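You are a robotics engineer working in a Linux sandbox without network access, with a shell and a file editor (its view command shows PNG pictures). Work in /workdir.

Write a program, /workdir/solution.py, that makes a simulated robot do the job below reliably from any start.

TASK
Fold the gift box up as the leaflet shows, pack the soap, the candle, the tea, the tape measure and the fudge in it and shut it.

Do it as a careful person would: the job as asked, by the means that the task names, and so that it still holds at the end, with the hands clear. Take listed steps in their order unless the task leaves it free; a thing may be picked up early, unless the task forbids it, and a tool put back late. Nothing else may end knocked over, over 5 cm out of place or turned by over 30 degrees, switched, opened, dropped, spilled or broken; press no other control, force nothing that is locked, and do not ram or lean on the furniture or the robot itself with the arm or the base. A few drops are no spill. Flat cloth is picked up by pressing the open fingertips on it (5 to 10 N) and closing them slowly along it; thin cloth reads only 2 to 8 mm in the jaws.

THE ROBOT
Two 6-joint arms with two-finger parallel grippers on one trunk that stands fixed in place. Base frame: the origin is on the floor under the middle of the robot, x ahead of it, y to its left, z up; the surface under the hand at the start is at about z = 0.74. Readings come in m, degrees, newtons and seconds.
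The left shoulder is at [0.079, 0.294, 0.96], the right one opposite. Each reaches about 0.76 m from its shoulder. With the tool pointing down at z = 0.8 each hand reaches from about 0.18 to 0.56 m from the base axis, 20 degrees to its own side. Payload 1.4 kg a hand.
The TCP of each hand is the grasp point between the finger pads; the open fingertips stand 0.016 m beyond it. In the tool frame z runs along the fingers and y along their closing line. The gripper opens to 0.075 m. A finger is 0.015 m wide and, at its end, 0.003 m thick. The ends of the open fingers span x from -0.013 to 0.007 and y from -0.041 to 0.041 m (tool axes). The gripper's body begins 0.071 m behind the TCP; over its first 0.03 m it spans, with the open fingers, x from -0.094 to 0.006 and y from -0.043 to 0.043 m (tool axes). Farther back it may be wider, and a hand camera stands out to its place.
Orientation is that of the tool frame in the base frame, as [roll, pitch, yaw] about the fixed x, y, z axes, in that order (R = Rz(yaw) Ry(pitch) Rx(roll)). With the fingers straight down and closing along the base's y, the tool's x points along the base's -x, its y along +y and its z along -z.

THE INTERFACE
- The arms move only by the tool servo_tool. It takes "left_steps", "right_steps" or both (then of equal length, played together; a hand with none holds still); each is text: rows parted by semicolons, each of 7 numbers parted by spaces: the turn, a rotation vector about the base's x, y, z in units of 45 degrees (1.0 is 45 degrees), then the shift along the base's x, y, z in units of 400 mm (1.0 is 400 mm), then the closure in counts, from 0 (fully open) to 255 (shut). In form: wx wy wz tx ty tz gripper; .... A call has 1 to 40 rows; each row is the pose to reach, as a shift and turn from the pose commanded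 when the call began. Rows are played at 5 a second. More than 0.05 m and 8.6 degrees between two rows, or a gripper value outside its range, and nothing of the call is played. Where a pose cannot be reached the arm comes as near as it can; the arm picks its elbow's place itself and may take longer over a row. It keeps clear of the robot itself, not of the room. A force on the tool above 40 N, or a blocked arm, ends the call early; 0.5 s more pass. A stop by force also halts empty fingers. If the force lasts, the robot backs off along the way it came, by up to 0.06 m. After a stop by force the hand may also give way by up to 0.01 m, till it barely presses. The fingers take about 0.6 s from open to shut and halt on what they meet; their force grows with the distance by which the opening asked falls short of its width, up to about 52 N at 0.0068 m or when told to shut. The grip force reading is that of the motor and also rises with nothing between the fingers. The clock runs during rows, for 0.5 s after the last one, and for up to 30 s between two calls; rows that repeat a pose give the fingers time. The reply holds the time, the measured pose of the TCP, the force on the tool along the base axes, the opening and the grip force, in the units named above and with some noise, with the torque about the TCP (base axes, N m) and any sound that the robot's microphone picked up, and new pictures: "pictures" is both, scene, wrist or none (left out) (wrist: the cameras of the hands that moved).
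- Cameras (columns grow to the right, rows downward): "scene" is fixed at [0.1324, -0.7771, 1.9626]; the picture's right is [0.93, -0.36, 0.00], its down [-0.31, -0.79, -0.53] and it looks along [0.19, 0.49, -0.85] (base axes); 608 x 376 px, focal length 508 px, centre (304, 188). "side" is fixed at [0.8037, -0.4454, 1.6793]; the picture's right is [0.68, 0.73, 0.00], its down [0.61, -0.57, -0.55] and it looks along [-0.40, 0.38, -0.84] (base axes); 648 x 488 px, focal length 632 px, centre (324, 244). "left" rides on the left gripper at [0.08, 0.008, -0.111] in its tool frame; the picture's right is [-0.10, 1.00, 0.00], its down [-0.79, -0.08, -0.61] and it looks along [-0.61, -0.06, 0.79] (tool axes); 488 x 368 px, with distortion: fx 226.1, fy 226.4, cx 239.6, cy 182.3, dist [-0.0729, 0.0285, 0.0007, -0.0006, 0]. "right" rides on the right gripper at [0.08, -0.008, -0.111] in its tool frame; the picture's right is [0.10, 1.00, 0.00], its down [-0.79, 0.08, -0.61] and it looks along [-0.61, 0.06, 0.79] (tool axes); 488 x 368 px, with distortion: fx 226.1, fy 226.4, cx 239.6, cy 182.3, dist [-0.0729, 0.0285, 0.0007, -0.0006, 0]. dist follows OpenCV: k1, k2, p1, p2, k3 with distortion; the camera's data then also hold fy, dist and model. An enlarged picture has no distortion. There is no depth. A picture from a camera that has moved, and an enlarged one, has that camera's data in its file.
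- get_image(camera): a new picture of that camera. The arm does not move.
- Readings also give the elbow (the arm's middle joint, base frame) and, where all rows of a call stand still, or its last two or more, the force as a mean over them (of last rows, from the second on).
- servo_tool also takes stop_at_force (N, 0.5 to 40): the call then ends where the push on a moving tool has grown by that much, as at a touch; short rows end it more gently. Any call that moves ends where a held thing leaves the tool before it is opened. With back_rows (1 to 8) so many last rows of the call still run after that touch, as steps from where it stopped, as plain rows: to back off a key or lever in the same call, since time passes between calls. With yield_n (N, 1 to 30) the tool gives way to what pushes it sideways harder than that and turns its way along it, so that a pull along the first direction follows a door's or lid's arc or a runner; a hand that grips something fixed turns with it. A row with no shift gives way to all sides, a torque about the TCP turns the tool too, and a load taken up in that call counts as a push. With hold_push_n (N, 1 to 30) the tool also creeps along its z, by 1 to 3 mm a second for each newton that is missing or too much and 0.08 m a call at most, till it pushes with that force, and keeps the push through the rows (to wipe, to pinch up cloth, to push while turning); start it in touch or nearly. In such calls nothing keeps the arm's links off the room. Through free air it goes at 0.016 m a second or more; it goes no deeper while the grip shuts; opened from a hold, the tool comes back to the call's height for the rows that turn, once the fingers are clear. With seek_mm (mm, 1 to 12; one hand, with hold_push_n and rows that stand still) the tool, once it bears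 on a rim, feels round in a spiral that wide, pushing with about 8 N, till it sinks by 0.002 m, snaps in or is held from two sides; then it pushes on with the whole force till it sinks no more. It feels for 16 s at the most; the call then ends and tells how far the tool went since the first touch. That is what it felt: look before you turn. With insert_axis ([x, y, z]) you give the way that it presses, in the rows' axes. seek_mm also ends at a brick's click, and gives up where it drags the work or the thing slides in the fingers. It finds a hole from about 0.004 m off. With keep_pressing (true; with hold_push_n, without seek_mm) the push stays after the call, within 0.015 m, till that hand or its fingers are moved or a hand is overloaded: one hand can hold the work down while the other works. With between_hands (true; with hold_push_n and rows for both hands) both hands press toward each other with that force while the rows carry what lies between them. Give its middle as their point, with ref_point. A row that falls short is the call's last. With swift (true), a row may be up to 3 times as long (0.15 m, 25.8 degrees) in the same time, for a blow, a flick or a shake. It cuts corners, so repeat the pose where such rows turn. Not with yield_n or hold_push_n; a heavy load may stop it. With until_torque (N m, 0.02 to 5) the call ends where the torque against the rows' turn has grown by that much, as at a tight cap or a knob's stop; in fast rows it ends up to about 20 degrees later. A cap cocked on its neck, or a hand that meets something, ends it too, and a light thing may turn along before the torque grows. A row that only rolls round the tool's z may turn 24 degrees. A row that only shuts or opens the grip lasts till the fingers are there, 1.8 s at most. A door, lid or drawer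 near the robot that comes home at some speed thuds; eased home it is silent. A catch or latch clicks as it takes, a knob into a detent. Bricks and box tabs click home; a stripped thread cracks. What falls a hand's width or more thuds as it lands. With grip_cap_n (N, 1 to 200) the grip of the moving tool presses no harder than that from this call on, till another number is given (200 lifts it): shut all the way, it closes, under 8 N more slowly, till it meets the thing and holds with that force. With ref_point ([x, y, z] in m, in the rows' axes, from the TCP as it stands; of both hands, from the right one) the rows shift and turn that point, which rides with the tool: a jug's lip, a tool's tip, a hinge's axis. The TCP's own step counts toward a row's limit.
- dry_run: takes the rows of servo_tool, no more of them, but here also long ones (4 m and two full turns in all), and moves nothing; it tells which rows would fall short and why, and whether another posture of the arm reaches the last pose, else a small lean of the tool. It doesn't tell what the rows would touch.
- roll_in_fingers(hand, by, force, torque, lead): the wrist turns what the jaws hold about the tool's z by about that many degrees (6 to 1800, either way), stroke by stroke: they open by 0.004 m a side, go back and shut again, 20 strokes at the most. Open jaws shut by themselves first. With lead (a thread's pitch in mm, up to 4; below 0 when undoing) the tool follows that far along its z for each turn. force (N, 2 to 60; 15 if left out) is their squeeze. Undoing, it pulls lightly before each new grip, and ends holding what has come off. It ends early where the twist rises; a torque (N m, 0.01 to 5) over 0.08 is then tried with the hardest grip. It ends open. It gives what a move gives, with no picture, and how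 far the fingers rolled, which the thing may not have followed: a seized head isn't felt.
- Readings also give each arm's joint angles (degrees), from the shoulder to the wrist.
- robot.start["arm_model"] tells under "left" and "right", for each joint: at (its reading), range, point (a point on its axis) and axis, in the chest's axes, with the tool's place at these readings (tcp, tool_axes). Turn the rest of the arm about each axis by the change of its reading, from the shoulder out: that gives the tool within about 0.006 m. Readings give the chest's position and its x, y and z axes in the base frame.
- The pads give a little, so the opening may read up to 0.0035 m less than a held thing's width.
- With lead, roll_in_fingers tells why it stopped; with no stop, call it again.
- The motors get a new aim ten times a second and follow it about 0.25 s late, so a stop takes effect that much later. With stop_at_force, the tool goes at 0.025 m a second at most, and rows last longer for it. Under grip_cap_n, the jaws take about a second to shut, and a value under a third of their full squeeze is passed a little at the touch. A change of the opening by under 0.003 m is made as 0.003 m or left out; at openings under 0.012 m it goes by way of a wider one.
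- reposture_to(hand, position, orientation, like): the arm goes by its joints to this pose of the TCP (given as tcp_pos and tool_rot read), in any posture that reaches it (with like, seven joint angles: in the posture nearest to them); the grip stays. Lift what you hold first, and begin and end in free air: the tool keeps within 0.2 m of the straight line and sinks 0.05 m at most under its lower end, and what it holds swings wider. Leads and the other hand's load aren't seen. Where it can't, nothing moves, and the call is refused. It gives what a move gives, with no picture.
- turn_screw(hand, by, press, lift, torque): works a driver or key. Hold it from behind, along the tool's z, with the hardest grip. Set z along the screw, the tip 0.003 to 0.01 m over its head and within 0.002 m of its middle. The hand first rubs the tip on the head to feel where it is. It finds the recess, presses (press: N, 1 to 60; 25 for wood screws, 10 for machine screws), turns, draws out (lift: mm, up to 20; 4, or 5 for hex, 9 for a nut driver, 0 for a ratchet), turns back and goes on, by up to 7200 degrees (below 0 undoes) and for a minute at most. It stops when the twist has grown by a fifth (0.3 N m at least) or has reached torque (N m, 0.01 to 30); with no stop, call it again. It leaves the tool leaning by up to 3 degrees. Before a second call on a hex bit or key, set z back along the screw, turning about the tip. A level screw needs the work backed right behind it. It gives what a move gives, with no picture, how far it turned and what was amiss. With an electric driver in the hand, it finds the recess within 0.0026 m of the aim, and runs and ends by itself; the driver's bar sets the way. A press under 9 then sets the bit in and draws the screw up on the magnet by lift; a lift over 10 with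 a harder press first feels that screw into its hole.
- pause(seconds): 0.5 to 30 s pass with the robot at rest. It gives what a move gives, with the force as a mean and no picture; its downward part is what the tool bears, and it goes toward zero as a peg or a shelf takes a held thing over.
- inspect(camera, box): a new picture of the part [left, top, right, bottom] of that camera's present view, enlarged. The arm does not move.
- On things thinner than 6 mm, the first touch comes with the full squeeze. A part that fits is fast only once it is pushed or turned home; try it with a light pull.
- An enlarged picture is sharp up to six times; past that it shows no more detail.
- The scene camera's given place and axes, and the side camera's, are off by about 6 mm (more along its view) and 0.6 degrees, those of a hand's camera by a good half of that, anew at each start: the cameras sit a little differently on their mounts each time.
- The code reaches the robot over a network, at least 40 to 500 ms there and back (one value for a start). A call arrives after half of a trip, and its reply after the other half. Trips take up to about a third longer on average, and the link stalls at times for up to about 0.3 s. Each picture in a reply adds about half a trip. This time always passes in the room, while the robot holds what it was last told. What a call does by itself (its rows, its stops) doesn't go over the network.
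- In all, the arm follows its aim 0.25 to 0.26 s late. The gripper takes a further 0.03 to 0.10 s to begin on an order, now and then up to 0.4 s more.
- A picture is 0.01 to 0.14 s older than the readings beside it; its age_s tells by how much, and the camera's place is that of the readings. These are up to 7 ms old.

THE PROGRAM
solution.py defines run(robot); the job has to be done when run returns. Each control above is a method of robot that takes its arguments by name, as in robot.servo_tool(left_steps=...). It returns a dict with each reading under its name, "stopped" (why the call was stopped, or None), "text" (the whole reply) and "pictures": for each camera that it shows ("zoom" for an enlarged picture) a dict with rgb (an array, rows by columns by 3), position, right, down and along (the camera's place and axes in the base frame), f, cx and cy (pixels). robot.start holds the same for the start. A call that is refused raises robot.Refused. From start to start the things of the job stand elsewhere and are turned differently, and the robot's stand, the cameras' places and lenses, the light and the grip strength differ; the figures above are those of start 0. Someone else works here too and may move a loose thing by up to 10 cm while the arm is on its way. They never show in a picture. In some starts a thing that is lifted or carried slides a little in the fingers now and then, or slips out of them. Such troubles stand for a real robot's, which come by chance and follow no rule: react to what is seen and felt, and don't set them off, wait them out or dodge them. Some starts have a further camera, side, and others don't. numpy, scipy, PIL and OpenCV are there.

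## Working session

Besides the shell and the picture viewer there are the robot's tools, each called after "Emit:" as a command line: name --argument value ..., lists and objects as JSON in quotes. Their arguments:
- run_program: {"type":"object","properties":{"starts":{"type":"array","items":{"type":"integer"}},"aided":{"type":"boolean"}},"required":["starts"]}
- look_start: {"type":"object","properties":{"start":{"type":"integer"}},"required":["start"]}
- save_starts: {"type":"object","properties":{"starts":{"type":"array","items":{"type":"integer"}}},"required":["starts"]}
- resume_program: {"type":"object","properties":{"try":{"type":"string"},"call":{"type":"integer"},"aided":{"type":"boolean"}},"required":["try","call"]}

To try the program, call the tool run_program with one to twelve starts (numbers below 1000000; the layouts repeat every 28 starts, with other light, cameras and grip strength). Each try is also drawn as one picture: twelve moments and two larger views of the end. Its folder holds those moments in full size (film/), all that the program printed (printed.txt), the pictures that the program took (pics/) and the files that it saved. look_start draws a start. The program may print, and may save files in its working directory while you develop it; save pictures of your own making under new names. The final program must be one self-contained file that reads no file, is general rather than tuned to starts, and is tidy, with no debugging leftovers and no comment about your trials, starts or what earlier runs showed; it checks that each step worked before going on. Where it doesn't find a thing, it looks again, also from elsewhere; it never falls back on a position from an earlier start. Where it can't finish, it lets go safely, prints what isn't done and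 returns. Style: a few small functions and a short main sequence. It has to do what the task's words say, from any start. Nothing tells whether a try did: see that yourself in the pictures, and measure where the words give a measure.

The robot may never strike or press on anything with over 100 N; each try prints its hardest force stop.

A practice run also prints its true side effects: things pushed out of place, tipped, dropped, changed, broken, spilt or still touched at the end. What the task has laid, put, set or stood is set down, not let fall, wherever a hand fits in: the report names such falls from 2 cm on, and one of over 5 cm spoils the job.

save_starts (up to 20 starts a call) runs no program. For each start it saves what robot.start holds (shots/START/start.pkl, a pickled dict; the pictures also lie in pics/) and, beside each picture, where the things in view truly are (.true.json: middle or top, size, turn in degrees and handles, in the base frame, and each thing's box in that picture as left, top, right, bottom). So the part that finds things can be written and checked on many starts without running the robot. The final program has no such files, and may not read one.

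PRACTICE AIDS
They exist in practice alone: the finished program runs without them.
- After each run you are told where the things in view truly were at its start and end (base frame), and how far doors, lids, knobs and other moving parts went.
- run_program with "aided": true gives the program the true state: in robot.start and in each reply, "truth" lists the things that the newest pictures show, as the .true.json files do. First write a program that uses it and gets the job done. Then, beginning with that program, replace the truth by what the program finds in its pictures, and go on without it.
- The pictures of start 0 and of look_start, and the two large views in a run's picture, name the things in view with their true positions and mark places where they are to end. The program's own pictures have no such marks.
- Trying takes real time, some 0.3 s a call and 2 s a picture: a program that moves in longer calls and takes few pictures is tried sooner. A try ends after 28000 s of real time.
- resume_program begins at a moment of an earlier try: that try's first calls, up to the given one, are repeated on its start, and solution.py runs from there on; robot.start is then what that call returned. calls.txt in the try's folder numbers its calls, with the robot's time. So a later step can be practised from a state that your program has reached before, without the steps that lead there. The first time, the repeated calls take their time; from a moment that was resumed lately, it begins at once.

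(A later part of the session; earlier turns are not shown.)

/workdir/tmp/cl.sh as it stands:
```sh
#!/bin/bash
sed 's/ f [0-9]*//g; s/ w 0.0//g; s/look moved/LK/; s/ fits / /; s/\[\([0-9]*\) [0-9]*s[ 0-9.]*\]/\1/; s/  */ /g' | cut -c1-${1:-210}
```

Emit:
run_program --starts '[107,108,109,110,111,117,119,120,121,124,126,127]' --aided true

```text
start 107: the program ran to its end; ended at 2043 s after 865 calls; force stops 0; side effects: none; picture: runs/096_start107/film.png
truly, at the start (base frame, m): gift box middle [0.518, 0.074, 0.741], turned -178.0 degrees; soap middle [0.545, 0.374, 0.75], turned 73.0 degrees; gift box inside top [0.518, 0.072, 0.743], turned -178.0 degrees; candle middle [0.367, 0.355, 0.75], turned -171.0 degrees; tea middle [0.653, 0.359, 0.75], turned 104.0 degrees; tape measure middle [0.354, -0.208, 0.749], turned -18.0 degrees; fudge middle [0.48, -0.419, 0.75], turned -148.0 degrees; gift box right back ear middle [0.411, -0.045, 0.741], turned to 0.0 degrees (shut 90.0, open 0.0); gift box right lid wing middle [0.425, -0.16, 0.741], turned to 0.0 degrees (shut 90.0, open 0.0); gift box right side middle [0.407, 0.07, 0.741], turned to 0.0 degrees (shut 90.0, open 0.0); gift box back wall middle [0.522, -0.042, 0.741], turned to -0.0 degrees (shut 90.0, open 0.0); gift box lid middle [0.526, -0.153, 0.741], turned to 0.0 degrees (shut 90.0, open 0.0); gift box right front ear middle [0.404, 0.188, 0.741], turned to -0.0 degrees (shut 90.0, open 0.0); gift box lid flap middle [0.529, -0.26, 0.741], turned to 0.0 degrees (shut 90.0, open 0.0); gift box front wall middle [0.515, 0.19, 0.741], turned to -0.0 degrees (shut 90.0, open 0.0); gift box left back ear middle [0.633, -0.038, 0.741], turned to 0.0 degrees (shut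 90.0, open 0.0)
truly, at the end (base frame, m): 
truly, parts that move: gift box right back ear turns from 90 (shut) to 0 (open) degrees: 0 at the start, -28.5 to 162.7 on the way, 89.7 at the end; gift box right lid wing turns from 90 (shut) to 0 (open) degrees: 0 at the start, 0 to 170.6 on the way, 91.3 at the end; gift box right side turns from 90 (shut) to 0 (open) degrees: 0 at the start, 0 to 148.7 on the way, 89.6 at the end; gift box back wall turns from 90 (shut) to 0 (open) degrees: -0 at the start, -2.7 to 90.5 on the way, 87.6 at the end; gift box lid turns from 90 (shut) to 0 (open) degrees: 0 at the start, -1.1 to 94.6 on the way, 94.6 at the end; gift box right front ear turns from 90 (shut) to 0 (open) degrees: -0 at the start, -28.3 to 160.1 on the way, 89.6 at the end; gift box lid flap turns from 90 (shut) to 0 (open) degrees: 0 at the start, 0 to 124.4 on the way, 85.2 at the end; gift box front wall turns from 90 (shut) to 0 (open) degrees: -0 at the start, -0.7 to 90.8 on the way, 89.5 at the end

start 108: the program ran to its end; ended at 1826 s after 742 calls; force stops 1, the hardest at 40 N; side effects: none; picture: runs/096_start108/film.png
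truly, at the start (base frame, m): gift box middle [0.441, 0.033, 0.741], turned 168.0 degrees; soap middle [0.392, 0.343, 0.75], turned -54.0 degrees; gift box inside top [0.441, 0.031, 0.743], turned 168.0 degrees; candle middle [0.527, 0.422, 0.75], turned -164.0 degrees; tea middle [0.514, 0.309, 0.75], turned -54.0 degrees; tape measure middle [0.321, -0.412, 0.749], turned 66.0 degrees; fudge middle [0.489, -0.393, 0.75], turned 129.0 degrees; gift box right front ear middle [0.357, 0.171, 0.741], turned to -0.0 degrees (shut 90.0, open 0.0); gift box front wall middle [0.465, 0.147, 0.741], turned to -0.0 degrees (shut 90.0, open 0.0); gift box right side middle [0.332, 0.056, 0.741], turned to 0.0 degrees (shut 90.0, open 0.0); gift box wall top middle [0.471, 0.174, 0.741], turned to -0.0 degrees (shut 90.0, open 0.0); gift box inner wall middle [0.477, 0.201, 0.741], turned to 0.0 degrees (shut 90.0, open 0.0); gift box right back ear middle [0.308, -0.057, 0.741], turned to 0.0 degrees (shut 90.0, open 0.0); gift box right lid wing middle [0.294, -0.171, 0.741], turned to 0.0 degrees (shut 90.0, open 0.0); gift box back wall middle [0.417, -0.081, 0.741], turned to -0.0 degrees (shut 90.0, open 0.0); gift box lid middle [0.394, -0.189, 0.741], turned to 0.0 degrees (shut 90.0, open 0.0)
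truly, at the end (base frame, m): gift box middle [0.44, -0.057, 0.741], turned 166.0 degrees
truly, parts that move: gift box right front ear turns from 90 (shut) to 0 (open) degrees: -0 at the start, -28.1 to 160.3 on the way, 89.6 at the end; gift box front wall turns from 90 (shut) to 0 (open) degrees: -0 at the start, -0.7 to 90.8 on the way, 89.5 at the end; gift box right side turns from 90 (shut) to 0 (open) degrees: 0 at the start, 0 to 148.6 on the way, 89.6 at the end; gift box wall top turns from 90 (shut) to 0 (open) degrees: -0 at the start, -0.5 to 97.3 on the way, 81.3 at the end; gift box inner wall turns from 90 (shut) to 0 (open) degrees: 0 at the start, -0.1 to 108.7 on the way, 97.8 at the end; gift box right back ear turns from 90 (shut) to 0 (open) degrees: 0 at the start, -28.4 to 163.5 on the way, 89.6 at the end; gift box right lid wing turns from 90 (shut) to 0 (open) degrees: 0 at the start, 0 to 169.7 on the way, 93.4 at the end; gift box back wall turns from 90 (shut) to 0 (open) degrees: -0 at the start, -2 to 90.5 on the way, 87.6 at the end

start 109: the program ran to its end; ended at 2054 s after 824 calls; force stops 2, the hardest at 40 N; side effects: none; picture: runs/096_start109/film.png
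truly, at the start (base frame, m): gift box middle [0.5, -0.05, 0.741], turned -165.0 degrees; soap middle [0.436, 0.2, 0.75], turned 74.0 degrees; gift box inside top [0.501, -0.051, 0.743], turned -165.0 degrees; candle middle [0.508, 0.364, 0.75], turned -154.0 degrees; tea middle [0.652, 0.126, 0.75], turned 173.0 degrees; tape measure middle [0.412, -0.434, 0.749], turned 176.0 degrees; fudge middle [0.693, -0.452, 0.75], turned 98.0 degrees; gift box right back ear middle [0.424, -0.191, 0.741], turned to 0.0 degrees (shut 90.0, open 0.0); gift box right front ear middle [0.362, 0.034, 0.741], turned to -0.0 degrees (shut 90.0, open 0.0); gift box right side middle [0.393, -0.079, 0.741], turned to 0.0 degrees (shut 90.0, open 0.0); gift box inner wall middle [0.455, 0.116, 0.741], turned to 0.0 degrees (shut 90.0, open 0.0); gift box wall top middle [0.462, 0.089, 0.741], turned to -0.0 degrees (shut 90.0, open 0.0); gift box right lid wing middle [0.464, -0.299, 0.741], turned to 0.0 degrees (shut 90.0, open 0.0); gift box front wall middle [0.469, 0.062, 0.741], turned to -0.0 degrees (shut 90.0, open 0.0); gift box back wall middle [0.531, -0.162, 0.741], turned to -0.0 degrees (shut 90.0, open 0.0); gift box lid middle [0.561, -0.269, 0.741], turned to 0.0 degrees (shut 90.0, open 0.0)
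truly, at the end (base frame, m): gift box middle [0.455, 0.039, 0.741], turned 171.0 degrees
truly, parts that move: gift box right back ear turns from 90 (shut) to 0 (open) degrees: 0 at the start, -26.6 to 162.9 on the way, 89.4 at the end; gift box right front ear turns from 90 (shut) to 0 (open) degrees: -0 at the start, -26.3 to 160.4 on the way, 89.6 at the end; gift box right side turns from 90 (shut) to 0 (open) degrees: 0 at the start, 0 to 148 on the way, 88.9 at the end; gift box inner wall turns from 90 (shut) to 0 (open) degrees: 0 at the start, -0.6 to 108.6 on the way, 97.9 at the end; gift box wall top turns from 90 (shut) to 0 (open) degrees: -0 at the start, -0.5 to 96.4 on the way, 81.1 at the end; gift box right lid wing turns from 90 (shut) to 0 (open) degrees: 0 at the start, 0 to 168.4 on the way, 90.8 at the end; gift box front wall turns from 90 (shut) to 0 (open) degrees: -0 at the start, -1.7 to 91.6 on the way, 89.5 at the end; gift box back wall turns from 90 (shut) to 0 (open) degrees: -0 at the start, -4.1 to 90.5 on the way, 87.1 at the end

start 110: the program ran to its end; ended at 1790 s after 772 calls; force stops 0; side effects: none; picture: runs/096_start110/film.png
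truly, at the start (base frame, m): gift box middle [0.439, -0.051, 0.741], turned 175.0 degrees; soap middle [0.389, 0.339, 0.75], turned 61.0 degrees; gift box inside top [0.439, -0.052, 0.743], turned 175.0 degrees; candle middle [0.562, 0.224, 0.75], turned -160.0 degrees; tea middle [0.683, 0.329, 0.75], turned -47.0 degrees; tape measure middle [0.32, -0.5, 0.749], turned 27.0 degrees; fudge middle [0.642, -0.237, 0.75], turned 29.0 degrees; gift box lid flap middle [0.409, -0.383, 0.741], turned to 0.0 degrees (shut 90.0, open 0.0); gift box right lid wing middle [0.317, -0.271, 0.741], turned to 0.0 degrees (shut 90.0, open 0.0); gift box lid middle [0.418, -0.277, 0.741], turned to 0.0 degrees (shut 90.0, open 0.0); gift box left lid wing middle [0.519, -0.289, 0.741], turned to 0.0 degrees (shut 90.0, open 0.0); gift box right back ear middle [0.318, -0.156, 0.741], turned to 0.0 degrees (shut 90.0, open 0.0); gift box back wall middle [0.428, -0.166, 0.741], turned to -0.0 degrees (shut 90.0, open 0.0)
truly, at the end (base frame, m): gift box middle [0.436, -0.02, 0.741], turned 163.0 degrees
truly, parts that move: gift box lid flap turns from 90 (shut) to 0 (open) degrees: 0 at the start, 0 to 124.9 on the way, 84.6 at the end; gift box right lid wing turns from 90 (shut) to 0 (open) degrees: 0 at the start, 0 to 168.3 on the way, 90.1 at the end; gift box lid turns from 90 (shut) to 0 (open) degrees: 0 at the start, -1.2 to 93.9 on the way, 93.9 at the end; gift box left lid wing turns from 90 (shut) to 0 (open) degrees: 0 at the start, 0 to 168.4 on the way, 95.5 at the end; gift box right back ear turns from 90 (shut) to 0 (open) degrees: 0 at the start, -35.8 to 163.2 on the way, 89.3 at the end; gift box back wall turns from 90 (shut) to 0 (open) degrees: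 -0 at the start, -1.3 to 90.5 on the way, 86.9 at the end; gift box inner wall turns from 90 (shut) to 0 (open) degrees: 0 at the start, -0.1 to 111.2 on the way, 96.8 at the end; gift box right front ear turns from 90 (shut) to 0 (open) degrees: -0 at the start, -35.5 to 160.8 on the way, 89.6 at the end

start 111: the program ran to its end; ended at 2488 s after 1020 calls; force stops 2, the hardest at 40 N; side effects: none; picture: runs/096_start111/film.png
truly, at the start (base frame, m): gift box middle [0.477, -0.166, 0.741], turned 21.0 degrees; soap middle [0.489, 0.251, 0.75], turned 31.0 degrees; gift box inside top [0.477, -0.165, 0.743], turned 21.0 degrees; candle middle [0.34, 0.194, 0.75], turned 9.0 degrees; tea middle [0.363, 0.3, 0.75], turned 143.0 degrees; tape measure middle [0.315, -0.419, 0.749], turned -104.0 degrees; fudge middle [0.449, -0.444, 0.75], turned 28.0 degrees; gift box left lid wing middle [0.3, 0.012, 0.741], turned to 0.0 degrees (shut 90.0, open 0.0); gift box lid flap middle [0.357, 0.145, 0.741], turned to 0.0 degrees (shut 90.0, open 0.0); gift box lid middle [0.395, 0.045, 0.741], turned to 0.0 degrees (shut 90.0, open 0.0); gift box left back ear middle [0.332, -0.099, 0.741], turned to 0.0 degrees (shut 90.0, open 0.0); gift box back wall middle [0.435, -0.058, 0.741], turned to -0.0 degrees (shut 90.0, open 0.0); gift box left side middle [0.374, -0.207, 0.741], turned to 0.0 degrees (shut 90.0, open 0.0); gift box right lid wing middle [0.488, 0.085, 0.741], turned to 0.0 degrees (shut 90.0, open 0.0); gift box left front ear middle [0.417, -0.316, 0.741], turned to -0.0 degrees (shut 90.0, open 0.0); gift box right back ear middle [0.539, -0.018, 0.741], turned to 0.0 degrees (shut 90.0, open 0.0)
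truly, at the end (base frame, m): gift box middle [0.407, 0.058, 0.741], turned -2.0 degrees; soap middle [0.358, 0.083, 0.753], turned 89.0 degrees; gift box inside top [0.408, 0.059, 0.743], turned -2.0 degrees; candle middle [0.415, 0.11, 0.753], turned 134.0 degrees; tape measure middle [0.457, 0.058, 0.752], turned 87.0 degrees; fudge middle [0.442, 0.003, 0.753], turned 177.0 degrees
truly, parts that move: gift box left lid wing turns from 90 (shut) to 0 (open) degrees: 0 at the start, 0 to 165 on the way, 90.7 at the end; gift box lid flap turns from 90 (shut) to 0 (open) degrees: 0 at the start, 0 to 127.3 on the way, 85.2 at the end; gift box lid turns from 90 (shut) to 0 (open) degrees: 0 at the start, -1 to 94.6 on the way, 94.6 at the end; gift box left back ear turns from 90 (shut) to 0 (open) degrees: 0 at the start, -29.4 to 163.6 on the way, 89.4 at the end; gift box back wall turns from 90 (shut) to 0 (open) degrees: -0 at the start, -0.9 to 90.5 on the way, 87.6 at the end; gift box left side turns from 90 (shut) to 0 (open) degrees: 0 at the start, 0 to 148.8 on the way, 89.6 at the end; gift box right lid wing turns from 90 (shut) to 0 (open) degrees: 0 at the start, 0 to 165.9 on the way, 93.4 at the end; gift box left front ear turns from 90 (shut) to 0 (open) degrees: -0 at the start, -29 to 160 on the way, 89.6 at the end

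start 117: the program ran to its end; ended at 1962 s after 832 calls; force stops 0; side effects: none; picture: runs/096_start117/film.png
truly, at the start (base frame, m): gift box middle [0.519, -0.098, 0.741], turned -17.0 degrees; soap middle [0.387, 0.142, 0.75], turned -124.0 degrees; gift box inside top [0.52, -0.096, 0.743], turned -17.0 degrees; candle middle [0.553, 0.358, 0.75], turned 23.0 degrees; tea middle [0.772, 0.263, 0.75], turned -95.0 degrees; tape measure middle [0.445, -0.361, 0.749], turned 173.0 degrees; fudge middle [0.471, -0.449, 0.75], turned -72.0 degrees; gift box left front ear middle [0.379, -0.178, 0.741], turned to -0.0 degrees (shut 90.0, open 0.0); gift box left side middle [0.413, -0.066, 0.741], turned to 0.0 degrees (shut 90.0, open 0.0); gift box wall top middle [0.478, -0.236, 0.741], turned to -0.0 degrees (shut 90.0, open 0.0); gift box front wall middle [0.486, -0.209, 0.741], turned to -0.0 degrees (shut 90.0, open 0.0); gift box inner wall middle [0.47, -0.262, 0.741], turned to 0.0 degrees (shut 90.0, open 0.0); gift box left back ear middle [0.446, 0.045, 0.741], turned to 0.0 degrees (shut 90.0, open 0.0); gift box right front ear middle [0.592, -0.242, 0.741], turned to -0.0 degrees (shut 90.0, open 0.0); gift box back wall middle [0.553, 0.014, 0.741], turned to -0.0 degrees (shut 90.0, open 0.0); gift box left lid wing middle [0.489, 0.152, 0.741], turned to 0.0 degrees (shut 90.0, open 0.0)
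truly, at the end (base frame, m): gift box middle [0.411, -0.007, 0.741], turned 1.0 degrees; candle middle [0.417, 0.046, 0.753], turned -50.0 degrees; tape measure middle [0.465, -0.005, 0.752], turned 1.0 degrees; fudge middle [0.451, -0.059, 0.753], turned 1.0 degrees
truly, parts that move: gift box left front ear turns from 90 (shut) to 0 (open) degrees: -0 at the start, -32 to 160.5 on the way, 89.6 at the end; gift box left side turns from 90 (shut) to 0 (open) degrees: 0 at the start, 0 to 149.8 on the way, 89.6 at the end; gift box wall top turns from 90 (shut) to 0 (open) degrees: -0 at the start, -0.3 to 97.2 on the way, 80.5 at the end; gift box front wall turns from 90 (shut) to 0 (open) degrees: -0 at the start, -0.6 to 90.6 on the way, 89.5 at the end; gift box inner wall turns from 90 (shut) to 0 (open) degrees: 0 at the start, -0.5 to 111.9 on the way, 98.5 at the end; gift box left back ear turns from 90 (shut) to 0 (open) degrees: 0 at the start, -32.4 to 163.1 on the way, 89.7 at the end; gift box right front ear turns from 90 (shut) to 0 (open) degrees: -0 at the start, -28.7 to 161.1 on the way, 89.6 at the end; gift box back wall turns from 90 (shut) to 0 (open) degrees: -0 at the start, -0.6 to 90.5 on the way, 87.6 at the end

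start 119: the program ran to its end; ended at 1913 s after 795 calls; force stops 1, the hardest at 40 N; side effects: none; picture: runs/096_start119/film.png
truly, at the start (base frame, m): gift box middle [0.442, 0.101, 0.741], turned -4.0 degrees; soap middle [0.36, 0.45, 0.75], turned 153.0 degrees; gift box inside top [0.443, 0.103, 0.743], turned -4.0 degrees; candle middle [0.269, 0.243, 0.75], turned -145.0 degrees; tea middle [0.62, 0.418, 0.75], turned 2.0 degrees; tape measure middle [0.436, -0.398, 0.749], turned 7.0 degrees; fudge middle [0.495, -0.316, 0.75], turned -62.0 degrees; gift box left side middle [0.332, 0.11, 0.741], turned to 0.0 degrees (shut 90.0, open 0.0); gift box left back ear middle [0.341, 0.225, 0.741], turned to 0.0 degrees (shut 90.0, open 0.0); gift box left front ear middle [0.323, -0.008, 0.741], turned to -0.0 degrees (shut 90.0, open 0.0); gift box back wall middle [0.452, 0.217, 0.741], turned to -0.0 degrees (shut 90.0, open 0.0); gift box left lid wing middle [0.36, 0.339, 0.741], turned to 0.0 degrees (shut 90.0, open 0.0); gift box front wall middle [0.433, -0.015, 0.741], turned to -0.0 degrees (shut 90.0, open 0.0); gift box lid middle [0.46, 0.327, 0.741], turned to 0.0 degrees (shut 90.0, open 0.0); gift box wall top middle [0.431, -0.043, 0.741], turned to -0.0 degrees (shut 90.0, open 0.0); gift box inner wall middle [0.429, -0.07, 0.741], turned to 0.0 degrees (shut 90.0, open 0.0)
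truly, at the end (base frame, m): gift box middle [0.443, 0.0, 0.741], turned 2.0 degrees; candle middle [0.449, 0.054, 0.753], turned -25.0 degrees; tape measure middle [0.492, 0.003, 0.752], turned 1.0 degrees; fudge middle [0.479, -0.051, 0.753], turned 2.0 degrees
truly, parts that move: gift box left side turns from 90 (shut) to 0 (open) degrees: 0 at the start, 0 to 150.5 on the way, 89.6 at the end; gift box left back ear turns from 90 (shut) to 0 (open) degrees: 0 at the start, -35.1 to 163 on the way, 89.4 at the end; gift box left front ear turns from 90 (shut) to 0 (open) degrees: -0 at the start, -34.6 to 160.3 on the way, 89.6 at the end; gift box back wall turns from 90 (shut) to 0 (open) degrees: -0 at the start, -1.4 to 90.5 on the way, 87.6 at the end; gift box left lid wing turns from 90 (shut) to 0 (open) degrees: 0 at the start, 0 to 168.8 on the way, 90.7 at the end; gift box front wall turns from 90 (shut) to 0 (open) degrees: -0 at the start, -1.6 to 90.6 on the way, 89.5 at the end; gift box lid turns from 90 (shut) to 0 (open) degrees: 0 at the start, -1 to 94.7 on the way, 94.6 at the end; gift box wall top turns from 90 (shut) to 0 (open) degrees: -0 at the start, -0.5 to 97.3 on the way, 80.1 at the end

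start 120: the program ran to its end; ended at 1872 s after 791 calls; force stops 2, the hardest at 40 N; side effects: none; picture: runs/096_start120/film.png
truly, at the start (base frame, m): gift box middle [0.424, 0.001, 0.741], turned -173.0 degrees; soap middle [0.319, 0.248, 0.75], turned 177.0 degrees; gift box inside top [0.424, -0.001, 0.743], turned -173.0 degrees; candle middle [0.412, 0.268, 0.75], turned 73.0 degrees; tea middle [0.542, 0.242, 0.75], turned -84.0 degrees; tape measure middle [0.35, -0.38, 0.749], turned 42.0 degrees; fudge middle [0.391, -0.501, 0.75], turned 57.0 degrees; gift box right front ear middle [0.298, 0.103, 0.741], turned to -0.0 degrees (shut 90.0, open 0.0); gift box front wall middle [0.408, 0.116, 0.741], turned to -0.0 degrees (shut 90.0, open 0.0); gift box wall top middle [0.405, 0.144, 0.741], turned to -0.0 degrees (shut 90.0, open 0.0); gift box inner wall middle [0.401, 0.171, 0.741], turned to 0.0 degrees (shut 90.0, open 0.0); gift box right side middle [0.313, -0.013, 0.741], turned to 0.0 degrees (shut 90.0, open 0.0); gift box right back ear middle [0.329, -0.128, 0.741], turned to 0.0 degrees (shut 90.0, open 0.0); gift box right lid wing middle [0.353, -0.241, 0.741], turned to 0.0 degrees (shut 90.0, open 0.0); gift box back wall middle [0.439, -0.114, 0.741], turned to -0.0 degrees (shut 90.0, open 0.0); gift box left front ear middle [0.518, 0.132, 0.741], turned to -0.0 degrees (shut 90.0, open 0.0)
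truly, at the end (base frame, m): gift box inside top [0.407, 0.022, 0.743], turned -179.0 degrees
truly, parts that move: gift box right front ear turns from 90 (shut) to 0 (open) degrees: -0 at the start, -32.8 to 160.7 on the way, 89.6 at the end; gift box front wall turns from 90 (shut) to 0 (open) degrees: -0 at the start, -0.9 to 90.6 on the way, 89.4 at the end; gift box wall top turns from 90 (shut) to 0 (open) degrees: -0 at the start, -0.3 to 97.4 on the way, 87.3 at the end; gift box inner wall turns from 90 (shut) to 0 (open) degrees: 0 at the start, -0.2 to 112.1 on the way, 91.8 at the end; gift box right side turns from 90 (shut) to 0 (open) degrees: 0 at the start, 0 to 149.9 on the way, 89.6 at the end; gift box right back ear turns from 90 (shut) to 0 (open) degrees: 0 at the start, -33.2 to 163.3 on the way, 89.5 at the end; gift box right lid wing turns from 90 (shut) to 0 (open) degrees: 0 at the start, 0 to 166.8 on the way, 89.4 at the end; gift box back wall turns from 90 (shut) to 0 (open) degrees: -0 at the start, -0.3 to 90.5 on the way, 87.6 at the end

start 121: the program ran to its end; ended at 1868 s after 771 calls; force stops 1, the hardest at 40 N; side effects: none; picture: runs/096_start121/film.png
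truly, at the start (base frame, m): gift box middle [0.444, 0.094, 0.741], turned -162.0 degrees; soap middle [0.428, 0.338, 0.75], turned -156.0 degrees; gift box inside top [0.445, 0.092, 0.743], turned -162.0 degrees; candle middle [0.647, 0.34, 0.75], turned -106.0 degrees; tea middle [0.466, 0.443, 0.75], turned -174.0 degrees; tape measure middle [0.32, -0.24, 0.749], turned -99.0 degrees; fudge middle [0.573, -0.306, 0.75], turned 162.0 degrees; gift box right back ear middle [0.375, -0.051, 0.741], turned to 0.0 degrees (shut 90.0, open 0.0); gift box right side middle [0.339, 0.059, 0.741], turned to 0.0 degrees (shut 90.0, open 0.0); gift box right lid wing middle [0.42, -0.157, 0.741], turned to 0.0 degrees (shut 90.0, open 0.0); gift box right front ear middle [0.302, 0.171, 0.741], turned to -0.0 degrees (shut 90.0, open 0.0); gift box back wall middle [0.481, -0.017, 0.741], turned to -0.0 degrees (shut 90.0, open 0.0); gift box lid middle [0.515, -0.122, 0.741], turned to 0.0 degrees (shut 90.0, open 0.0); gift box front wall middle [0.408, 0.204, 0.741], turned to -0.0 degrees (shut 90.0, open 0.0); gift box wall top middle [0.399, 0.231, 0.741], turned to -0.0 degrees (shut 90.0, open 0.0); gift box inner wall middle [0.39, 0.257, 0.741], turned to 0.0 degrees (shut 90.0, open 0.0)
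truly, at the end (base frame, m): gift box middle [0.415, 0.011, 0.741], turned 179.0 degrees
truly, parts that move: gift box right back ear turns from 90 (shut) to 0 (open) degrees: 0 at the start, -45.2 to 162.8 on the way, 89.5 at the end; gift box right side turns from 90 (shut) to 0 (open) degrees: 0 at the start, 0 to 153.3 on the way, 91.3 at the end; gift box right lid wing turns from 90 (shut) to 0 (open) degrees: 0 at the start, 0 to 169.8 on the way, 91.4 at the end; gift box right front ear turns from 90 (shut) to 0 (open) degrees: -0 at the start, -44.9 to 160.5 on the way, 89.6 at the end; gift box back wall turns from 90 (shut) to 0 (open) degrees: -0 at the start, -0.3 to 90.5 on the way, 87.6 at the end; gift box lid turns from 90 (shut) to 0 (open) degrees: 0 at the start, -1.1 to 94.7 on the way, 94.6 at the end; gift box front wall turns from 90 (shut) to 0 (open) degrees: -0 at the start, -1.6 to 91.2 on the way, 89.5 at the end; gift box wall top turns from 90 (shut) to 0 (open) degrees: -0 at the start, -0.5 to 97.4 on the way, 80.2 at the end

start 124: the program ran to its end; ended at 2170 s after 867 calls; force stops 1, the hardest at 40 N; side effects: none; picture: runs/096_start124/film.png
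truly, at the start (base frame, m): gift box middle [0.378, 0.173, 0.741], turned 176.0 degrees; soap middle [0.385, 0.411, 0.75], turned -7.0 degrees; gift box inside top [0.378, 0.171, 0.743], turned 176.0 degrees; candle middle [0.35, 0.537, 0.75], turned -155.0 degrees; tea middle [0.618, 0.366, 0.75], turned -90.0 degrees; tape measure middle [0.419, -0.335, 0.749], turned 119.0 degrees; fudge middle [0.597, -0.349, 0.75], turned 56.0 degrees; gift box right lid wing middle [0.26, -0.049, 0.741], turned to 0.0 degrees (shut 90.0, open 0.0); gift box lid middle [0.361, -0.054, 0.741], turned to 0.0 degrees (shut 90.0, open 0.0); gift box right back ear middle [0.258, 0.066, 0.741], turned to 0.0 degrees (shut 90.0, open 0.0); gift box back wall middle [0.369, 0.057, 0.741], turned to -0.0 degrees (shut 90.0, open 0.0); gift box right front ear middle [0.276, 0.299, 0.741], turned to -0.0 degrees (shut 90.0, open 0.0); gift box lid flap middle [0.353, -0.16, 0.741], turned to 0.0 degrees (shut 90.0, open 0.0); gift box right side middle [0.267, 0.181, 0.741], turned to 0.0 degrees (shut 90.0, open 0.0); gift box front wall middle [0.386, 0.289, 0.741], turned to -0.0 degrees (shut 90.0, open 0.0); gift box wall top middle [0.388, 0.317, 0.741], turned to -0.0 degrees (shut 90.0, open 0.0)
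truly, at the end (base frame, m): 
truly, parts that move: gift box right lid wing turns from 90 (shut) to 0 (open) degrees: 0 at the start, 0 to 168.6 on the way, 90.6 at the end; gift box lid turns from 90 (shut) to 0 (open) degrees: 0 at the start, -1.1 to 94.6 on the way, 94.6 at the end; gift box right back ear turns from 90 (shut) to 0 (open) degrees: 0 at the start, -26.6 to 162.9 on the way, 89.4 at the end; gift box back wall turns from 90 (shut) to 0 (open) degrees: -0 at the start, -0.9 to 90.5 on the way, 87.6 at the end; gift box right front ear turns from 90 (shut) to 0 (open) degrees: -0 at the start, -26.3 to 160.5 on the way, 89.6 at the end; gift box lid flap turns from 90 (shut) to 0 (open) degrees: 0 at the start, 0 to 126.8 on the way, 85.1 at the end; gift box right side turns from 90 (shut) to 0 (open) degrees: 0 at the start, 0 to 147.8 on the way, 89.7 at the end; gift box front wall turns from 90 (shut) to 0 (open) degrees: -0 at the start, -1.2 to 91.4 on the way, 89.5 at the end

start 126: the program ran to its end; ended at 2028 s after 782 calls; force stops 1, the hardest at 40 N; side effects: none; picture: runs/096_start126/film.png
truly, at the start (base frame, m): gift box middle [0.531, -0.108, 0.741], turned 152.0 degrees; soap middle [0.494, 0.195, 0.75], turned 128.0 degrees; gift box inside top [0.531, -0.109, 0.743], turned 152.0 degrees; candle middle [0.385, 0.27, 0.75], turned 41.0 degrees; tea middle [0.637, 0.287, 0.75], turned -46.0 degrees; tape measure middle [0.371, -0.559, 0.749], turned 129.0 degrees; fudge middle [0.675, -0.342, 0.75], turned 166.0 degrees; gift box right back ear middle [0.379, -0.158, 0.741], turned to 0.0 degrees (shut 90.0, open 0.0); gift box right lid wing middle [0.333, -0.264, 0.741], turned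 to 0.0 degrees (shut 90.0, open 0.0); gift box right side middle [0.433, -0.056, 0.741], turned to 0.0 degrees (shut 90.0, open 0.0); gift box back wall middle [0.477, -0.21, 0.741], turned to -0.0 degrees (shut 90.0, open 0.0); gift box lid middle [0.424, -0.308, 0.741], turned to 0.0 degrees (shut 90.0, open 0.0); gift box lid flap middle [0.374, -0.402, 0.741], turned to 0.0 degrees (shut 90.0, open 0.0); gift box right front ear middle [0.489, 0.048, 0.741], turned to -0.0 degrees (shut 90.0, open 0.0); gift box left lid wing middle [0.512, -0.359, 0.741], turned to 0.0 degrees (shut 90.0, open 0.0); gift box left back ear middle [0.575, -0.262, 0.741], turned to 0.0 degrees (shut 90.0, open 0.0)
truly, at the end (base frame, m): 
truly, parts that move: gift box right back ear turns from 90 (shut) to 0 (open) degrees: 0 at the start, -23.8 to 163.3 on the way, 89.5 at the end; gift box right lid wing turns from 90 (shut) to 0 (open) degrees: 0 at the start, 0 to 169.7 on the way, 90.6 at the end; gift box right side turns from 90 (shut) to 0 (open) degrees: 0 at the start, 0 to 146.9 on the way, 89.6 at the end; gift box back wall turns from 90 (shut) to 0 (open) degrees: -0 at the start, -1.8 to 90.5 on the way, 88 at the end; gift box lid turns from 90 (shut) to 0 (open) degrees: 0 at the start, -1.2 to 94.2 on the way, 94.2 at the end; gift box lid flap turns from 90 (shut) to 0 (open) degrees: 0 at the start, 0 to 127.1 on the way, 85.7 at the end; gift box right front ear turns from 90 (shut) to 0 (open) degrees: -0 at the start, -23.6 to 160.6 on the way, 89.6 at the end; gift box left lid wing turns from 90 (shut) to 0 (open) degrees: 0 at the start, 0 to 167.6 on the way, 91.2 at the end

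start 127: the program ran to its end; ended at 1854 s after 721 calls; force stops 0; side effects: none; picture: runs/096_start127/film.png
truly, at the start (base frame, m): gift box middle [0.463, -0.051, 0.741], turned 169.0 degrees; soap middle [0.407, 0.238, 0.75], turned 51.0 degrees; gift box inside top [0.463, -0.052, 0.743], turned 169.0 degrees; candle middle [0.528, 0.247, 0.75], turned 22.0 degrees; tea middle [0.648, 0.237, 0.75], turned 154.0 degrees; tape measure middle [0.409, -0.541, 0.749], turned -138.0 degrees; fudge middle [0.655, -0.357, 0.75], turned 22.0 degrees; gift box lid flap middle [0.402, -0.379, 0.741], turned to 0.0 degrees (shut 90.0, open 0.0); gift box right lid wing middle [0.321, -0.259, 0.741], turned to 0.0 degrees (shut 90.0, open 0.0); gift box lid middle [0.421, -0.274, 0.741], turned to 0.0 degrees (shut 90.0, open 0.0); gift box left lid wing middle [0.52, -0.296, 0.741], turned to 0.0 degrees (shut 90.0, open 0.0); gift box right back ear middle [0.333, -0.144, 0.741], turned to 0.0 degrees (shut 90.0, open 0.0); gift box back wall middle [0.442, -0.165, 0.741], turned to -0.0 degrees (shut 90.0, open 0.0); gift box right front ear middle [0.375, 0.085, 0.741], turned to -0.0 degrees (shut 90.0, open 0.0)
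truly, at the end (base frame, m): 
truly, parts that move: gift box lid flap turns from 90 (shut) to 0 (open) degrees: 0 at the start, 0 to 124.6 on the way, 85.4 at the end; gift box right lid wing turns from 90 (shut) to 0 (open) degrees: 0 at the start, 0 to 168.5 on the way, 91.9 at the end; gift box lid turns from 90 (shut) to 0 (open) degrees: 0 at the start, -1.1 to 94.4 on the way, 94.4 at the end; gift box left lid wing turns from 90 (shut) to 0 (open) degrees: 0 at the start, 0 to 167.6 on the way, 91.5 at the end; gift box right back ear turns from 90 (shut) to 0 (open) degrees: 0 at the start, -42.7 to 162.9 on the way, 90.8 at the end; gift box back wall turns from 90 (shut) to 0 (open) degrees: -0 at the start, -2.6 to 90.5 on the way, 87.8 at the end; gift box right front ear turns from 90 (shut) to 0 (open) degrees: -0 at the start, -42.4 to 159.9 on the way, 89.6 at the end; gift box left back ear turns from 90 (shut) to 0 (open) degrees: 0 at the start, -31.3 to 161.1 on the way, 89.4 at the end
```

```bash
cd /workdir; cp -r dev /tmp/dev_096; cp solution.py /tmp/solution_096_debug.py; for d in runs/096_*; do echo "$d $(grep CHECKPOINT $d/out.txt | awk '{printf "%s=%s ",$2,$3}') | sweeps $(grep -c '^sweep' $d/out.txt) presses $(grep -c 'pressed home' $d/out.txt) again $(grep -c '^trying' $d/out.txt) $(grep 'AGAIN\|TROUBLE\|Error\|too many' $d/out.txt | tr '\n' ';') $(grep 'pressed home' $d/out.txt | tr '\n' ';')" | cut -c10-330; done; grep -h 'placed' runs/096_*/out.txt | awk '{print $NF}' | sort | uniq -c; grep -h '^trying' runs/096_*/out.txt | sed 's/row [0-9]*//' | sort | uniq -c
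```

```text
start107 survey=38 clear=127 sides=366 ears=442 front=480 wings=705 pack=803 shut=865  | sweeps 1 presses 1 again 1  pressed home True BW 84 LID 94;
start108 survey=38 clear=107 sides=305 ears=380 front=419 wings=592 pack=670 shut=742  | sweeps 1 presses 1 again 1  pressed home True BW 88 LID 93;
start109 survey=38 clear=129 sides=352 ears=449 front=493 wings=681 pack=767 shut=824  | sweeps 1 presses 1 again 2  pressed home True BW 88 LID 93;
start110 survey=38 clear=97 sides=290 ears=365 front=404 wings=573 pack=651 shut=772  | sweeps 1 presses 4 again 0  pressed home False BW 88 LID 92;pressed home False BW 87 LID 93;pressed home False BW 88 LID 84;pressed home True BW 89 LID 90;
start111 survey=38 clear=116 sides=488 ears=565 front=604 wings=873 pack=967  | sweeps 1 presses 0 again 6     if _N[0] > MAXCALLS: raise RuntimeError('too many calls');RuntimeError: too many calls; 
start117 survey=38 clear=204 sides=420 ears=496 front=537 wings=683 pack=768 shut=832  | sweeps 1 presses 1 again 0  pressed home True BW 88 LID 91;
start119 survey=38 clear=121 sides=321 ears=397 front=469 wings=626 pack=731 shut=795  | sweeps 1 presses 1 again 3  pressed home True BW 92 LID 93;
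start120 survey=39 clear=94 sides=328 ears=405 front=470 wings=644 pack=728 shut=791  | sweeps 1 presses 1 again 2  pressed home True BW 88 LID 84;
start121 survey=39 clear=109 sides=331 ears=408 front=447 wings=624 pack=708 shut=771  | sweeps 1 presses 1 again 1  pressed home True BW 86 LID 91;
start124 survey=38 clear=134 sides=372 ears=449 front=484 wings=705 pack=802 shut=867  | sweeps 1 presses 1 again 3  pressed home True BW 88 LID 93;
start126 survey=38 clear=97 sides=313 ears=383 front=422 wings=635 pack=719 shut=782  | sweeps 1 presses 1 again 1  pressed home True BW 91 LID 92;
start127 survey=38 clear=98 sides=277 ears=355 front=397 wings=558 pack=658 shut=721  | sweeps 1 presses 1 again 1  pressed home True BW 88 LID 91;
      2 False
     60 True
      1 trying again: stopped in  (left hand): the force on the tool passed 
      4 trying again: stopped in  (left hand): the force on the tool passed i
      1 trying again: stopped in  (left hand): the held thing left the tool;
      1 trying again: stopped in  (left hand): the held thing left the tool; 
      3 trying again: stopped in  (right hand): the force on the tool passed
      3 trying again: stopped in  (right hand): the force on the tool passed 
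      1 trying again: stopped in  (right hand): the held thing left the tool
      4 trying again: stopped in  (right hand): the held thing left the tool;
      3 trying again: the finger missed the edge
```

```bash
cd /workdir && grep -h 'pressed down' runs/096_*/out.txt | tmp/cl.sh 100; for s in 110 120; do sed -n '/CHECKPOINT pack/,$p' runs/096_start$s/out.txt | tmp/cl.sh 150 | grep -v '^spot\|^lead\|^drag\|holds wall\|BEFORE' | tail -n +6 | head -34; done; grep -B3 -A3 '^trying.*left the tool' runs/096_*/out.txt | grep 'picked\|above\|moved' | tmp/cl.sh 130 | cut -c10-
```

```text
860 pressed down LS=89.6 RLW=91.3 RS=89.6 | l 1,-55,50 d 1,-0,-2 F -0,1,16
737 pressed down RS=89.6 | l -1,-54,49 d -1,1,-3 F 0,-0,15
819 pressed down LF=85.1 LID=94.6 LLW=92.7 LS=89.6 | l -1,-56,50 d -1,-1,-2 F 1,-1,17
719 pressed down | l 1,-59,69 d 1,-4,17 F 4,0,24
732 pressed down LID=87.2 | l -0,-59,69 d -0,-4,17 F 1,0,24
742 pressed down LLW=96.5 | l -0,-59,68 d -0,-4,16 F 2,2,23
752 pressed down LF=86.7 LID=91.9 LLW=95.5 WT=83.5 | l 4,-60,49 d 4,-5,-3 F 1,1,16
827 pressed down LLW=89.5 LS=89.6 RLW=90.0 RS=89.6 | r -0,-57,49 d -0,-2,-3 F -0,-1,17
790 pressed down LLW=90.7 LS=89.6 RLW=90.6 RS=89.6 | r 1,-53,50 d 1,2,-2 F 1,-1,16
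467 pressed down LS=89.2 RS=89.2 WT=90.0 | l -2,-85,53 d -2,2,1 F 1,0,28
786 pressed down LLW=91.2 RLW=89.4 | l 1,-58,48 d 1,-3,-4 F -1,0,15
766 pressed down LS=89.6 | l 2,-56,50 d 2,-1,-2 F -2,-1,17
862 pressed down LS=89.6 | l -2,-54,49 d -2,1,-3 F 0,0,16
777 pressed down LF=85.7 LID=94.2 LS=89.6 RS=89.6 | l -1,-55,50 d -1,0,-2 F -1,-1,16
716 pressed down LS=89.6 | l 1,-57,49 d 1,-2,-3 F 0,1,15
674 lifted LF=57.6 LID=10.0 | l 0,-86,26 d 0,2,-1 F 0,-0,12 w 8.9
680 LK -0,6,-1 301/55 err -1,0,-0.6 FW=89.5(-3.6) IW=89.5(+0.4) LID=-0.8(+0.8) LLW=95.5(-5.5) RLW=90.3(+6.5)!
sweep (180, 0) False tuck (0, -30) BW 9 LID -0
687 swept LF=64.3 LID=20.3 | l 1,-88,25 d 1,-0,-2 F 1,0,12 w 8.9
691 swept BW=90.5 LID=59.4 | r -1,23,94 d -1,-4,1 F 1,-0,3
693 taken over IW=97.4 LID=62.2 | r -1,24,89 d -1,-2,-3 F 0,-0,1
695 key 150/0 FW=89.5 LID=63.9 | r -2,98,38 d -2,0,0 F 0,1,-0
696 key 150/8 BW=89.1 LF=104.2 LID=67.4 | r -3,97,38 d -3,-1,-0 F 2,10,2
697 key 150/10 | r -2,97,38 d -2,-1,-0 F 2,12,2
698 key 160/10 BW=87.3 LID=78.9 | l 3,-43,82 d 3,-6,-5 F -3,-8,3 w 63.6 | r -2,98,38 d -2,-0,-0 F 2,13,2
699 key 167/9 LBE=89.3 LID=86.4 | l 4,-45,64 d 4,-5,-7 F -1,-8,4 w 63.3 | r -2,98,37 d -2,-0,-1 F 2,8,1
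700 key 169/8 | l 4,-45,63 d 4,-3,-4 F 0,-6,8 w 63.3 | r -2,98,38 d -2,-0,-0 F 1,8,0
701 key 171/0 LF=90.7 | l 1,-46,66 d 1,3,-1 F 3,1,5 w 73.3 | r -4,96,38 d -4,-2,0 F 2,1,1
702 key 176/0 | l 0,-46,70 d 0,6,8 F 5,-1,9 w 73.3 | r -4,96,39 d -4,-2,1 F 1,2,0
703 key 181/0 | l 0,-44,69 d 0,8,15 F 5,-2,20 w 72.9 | r -4,96,39 d -4,-2,1 F 2,0,1
704 up | r -4,96,38 d -4,-2,0 F 1,2,1
 lid 15391,17951,17548,15083,16909,11309,4893,1685,1685
 unsure 115 29 0,2,0,-0,-1,-2,0,4,-0,0,0,4,0,-0,0
711 LK 1,-1,1 100/8 err 2,1,-0.9
BW 87 LID 93
719 pressed down | l 1,-59,69 d 1,-4,17 F 4,0,24
 lid 15537,18053,17595,15082,17043,11266,4888,1705,1704
 unsure 114 28 0,2,0,0,-1,-2,0,2,-0,0,0,-2,0,0,0
 unsure 108 25 0,0,0,-0,-1,-2,0,3,-0,0,0,0,0,0,0
727 LK 1,0,1 108/12 err 3,1,-0.3
pressed home False BW 88 LID 92
732 pressed down LID=87.2 | l -0,-59,69 d -0,-4,17 F 1,0,24
 lid 15378,17876,17383,14876,16828,11103,4876,1725,1720
 unsure 121 29 0,0,0,-0,-1,-0,0,0,0,-0,0,-0,0,-0,0
738 LK -1,-0,-0 102/8 err 2,0,-0.8
pressed home False BW 87 LID 93
742 pressed down LLW=96.5 | l -0,-59,68 d -0,-4,16 F 2,2,23
 lid 15537,18028,17558,15039,17019,11230,4876,1706,1706
747 LK -1,-1,0 125/8 err 1,-0,-0.7
748 LK -0,1,0 385/3 err 1,-0,-0.2 LID=-1.0(+1.0)
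sweep (180, 15) False tuck (0, -30) BW 10 LID -0
755 swept LF=64.8 LID=21.4 | l 3,-87,25 d 3,1,-2 F -1,-0,11 w 8.8
759 swept BW=90.5 LID=62.1 | r 1,23,92 d 1,-4,-0 F 0,-0,2
761 taken over LID=63.4 WT=87.4 | r 2,24,90 d 2,-3,-2 F 0,-0,3
763 key 150/0 LID=64.7 | r 1,98,38 d 1,-0,-0 F 2,0,1
764 key 150/8 BW=89.6 LF=104.7 LID=66.7 | r 1,99,36 d 1,1,-2 F 4,10,1
765 key 150/10 LID=67.5 | r 1,99,36 d 1,1,-2 F 3,11,0
766 key 160/10 BW=86.1 LBE=89.3 LID=79.9 | l 4,-43,81 d 4,-6,-5 F -2,-6,2 w 63.4 | r 0,100,36 d 0,2,-2 F 2,9,0
767 key 167/9 BW=86.8 LID=86.1 | l 3,-45,65 d 3,-4,-6 F -2,-5,1 w 63.4 | r 0,99,36 d 0,1,-2 F 3,9,-0
768 key 169/8 LID=87.2 | l 3,-45,61 d 3,-3,-6 F 0,-6,4 w 63.3 | r 0,98,36 d 0,0,-2 F 1,8,1
769 key 171/0 LF=87.8 LID=91.6 | l 6,-52,58 d 6,-3,-9 F 1,-0,2 w 74.7 | r -1,97,37 d -1,-1,-1 F 1,1,1
770 key 176/0 BW=87.7 LF=85.5 LID=94.2 | l 7,-53,56 d 7,-2,-6 F 3,-0,6 w 75.0 | r -1,97,37 d -1,-1,-1 F 2,0,0
771 key 181/0 | l 6,-53,56 d 6,-1,2 F 4,-3,14 w 74.7 | r -1,97,38 d -1,-1,-0 F 1,1,1
772 up | r -1,97,38 d -1,-1,-0 F 0,0,1
 lid 23355,24983,22615,16727,22241,11784,8794,7824,7707
778 LK 3,-12,2 157/3 err 0,-2,0.1
BW 88 LID 90
786 pressed down LLW=91.2 RLW=89.4 | l 1,-58,48 d 1,-3,-4 F -1,0,15
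 lid 22035,23582,21157,15151,20820,10140,6846,6368,6368
791 LK -0,0,-0 147/4 err 0,-2,0.1
pressed home True BW 88 LID 84
CHECKPOINT shut 791
start107/out.txt-81 tea moved 0,2,0 err 2,0,0 z 750
start107/out.txt-83 picked tea | l -147,-284,10 d -2,-2,-2 F 2,0,-0 w 49.5
start107/out.txt-89 tea moved -106,-101,77 err 0,-2,1 z 750
start111/out.txt-53 tape measure moved 0,3,-2 err 1,-1,-1 z 749
start111/out.txt-55 picked tape measure | r -244,-178,6 d -1,1,-2 F 1,0,3 w 47.7
start111/out.txt-59 tape measure moved 0,10,3 err 2,-1,-0 z 749
start119/out.txt-69 tape measure moved -0,1,3 err 1,-4,5 z 749
start119/out.txt-71 picked tape measure | r 27,-503,3 d -3,-1,-5 F -0,-1,3 w 47.7
start119/out.txt-76 tape measure moved 55,-67,5 err -3,-5,2 z 749
start119/out.txt-629 tape measure moved -0,0,-1 err -2,-5,1 z 749
start119/out.txt-631 picked tape measure | r -344,-437,9 d -0,1,-1 F -1,0,3 w 47.7
start119/out.txt-649 tape measure moved -30,263,-3 err 2,-2,-1 z 749
start124/out.txt-40 soap moved -1,1,-0 err -2,1,-0 z 750
start124/out.txt-42 picked soap | l 13,-238,6 d 1,1,-2 F -0,1,3 w 44.9
start124/out.txt-47 soap moved 17,17,2 err -5,2,0 z 750
start124/out.txt-85 fudge moved -1,1,-0 err 2,-4,-1 z 750
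start124/out.txt-87 picked fudge | r -186,449,4 d 2,2,-5 F -1,-0,3 w 36.0
start124/out.txt-91 fudge moved 2,-4,1 err 1,-4,1 z 750
start127/out.txt-570 tape measure moved -5,1,2 err 6,-2,-1 z 749
start127/out.txt-572 picked tape measure | r -270,479,7 d 0,0,-1 F 0,-1,3 w 47.8
start127/out.txt-576 tape measure moved -6,-6,-9 err 7,-2,1 z 749
start127/out.txt-578 LK 3,-3,-0 448/9 err 2,-2,-0.4 LF=64.8(-3.4)
```

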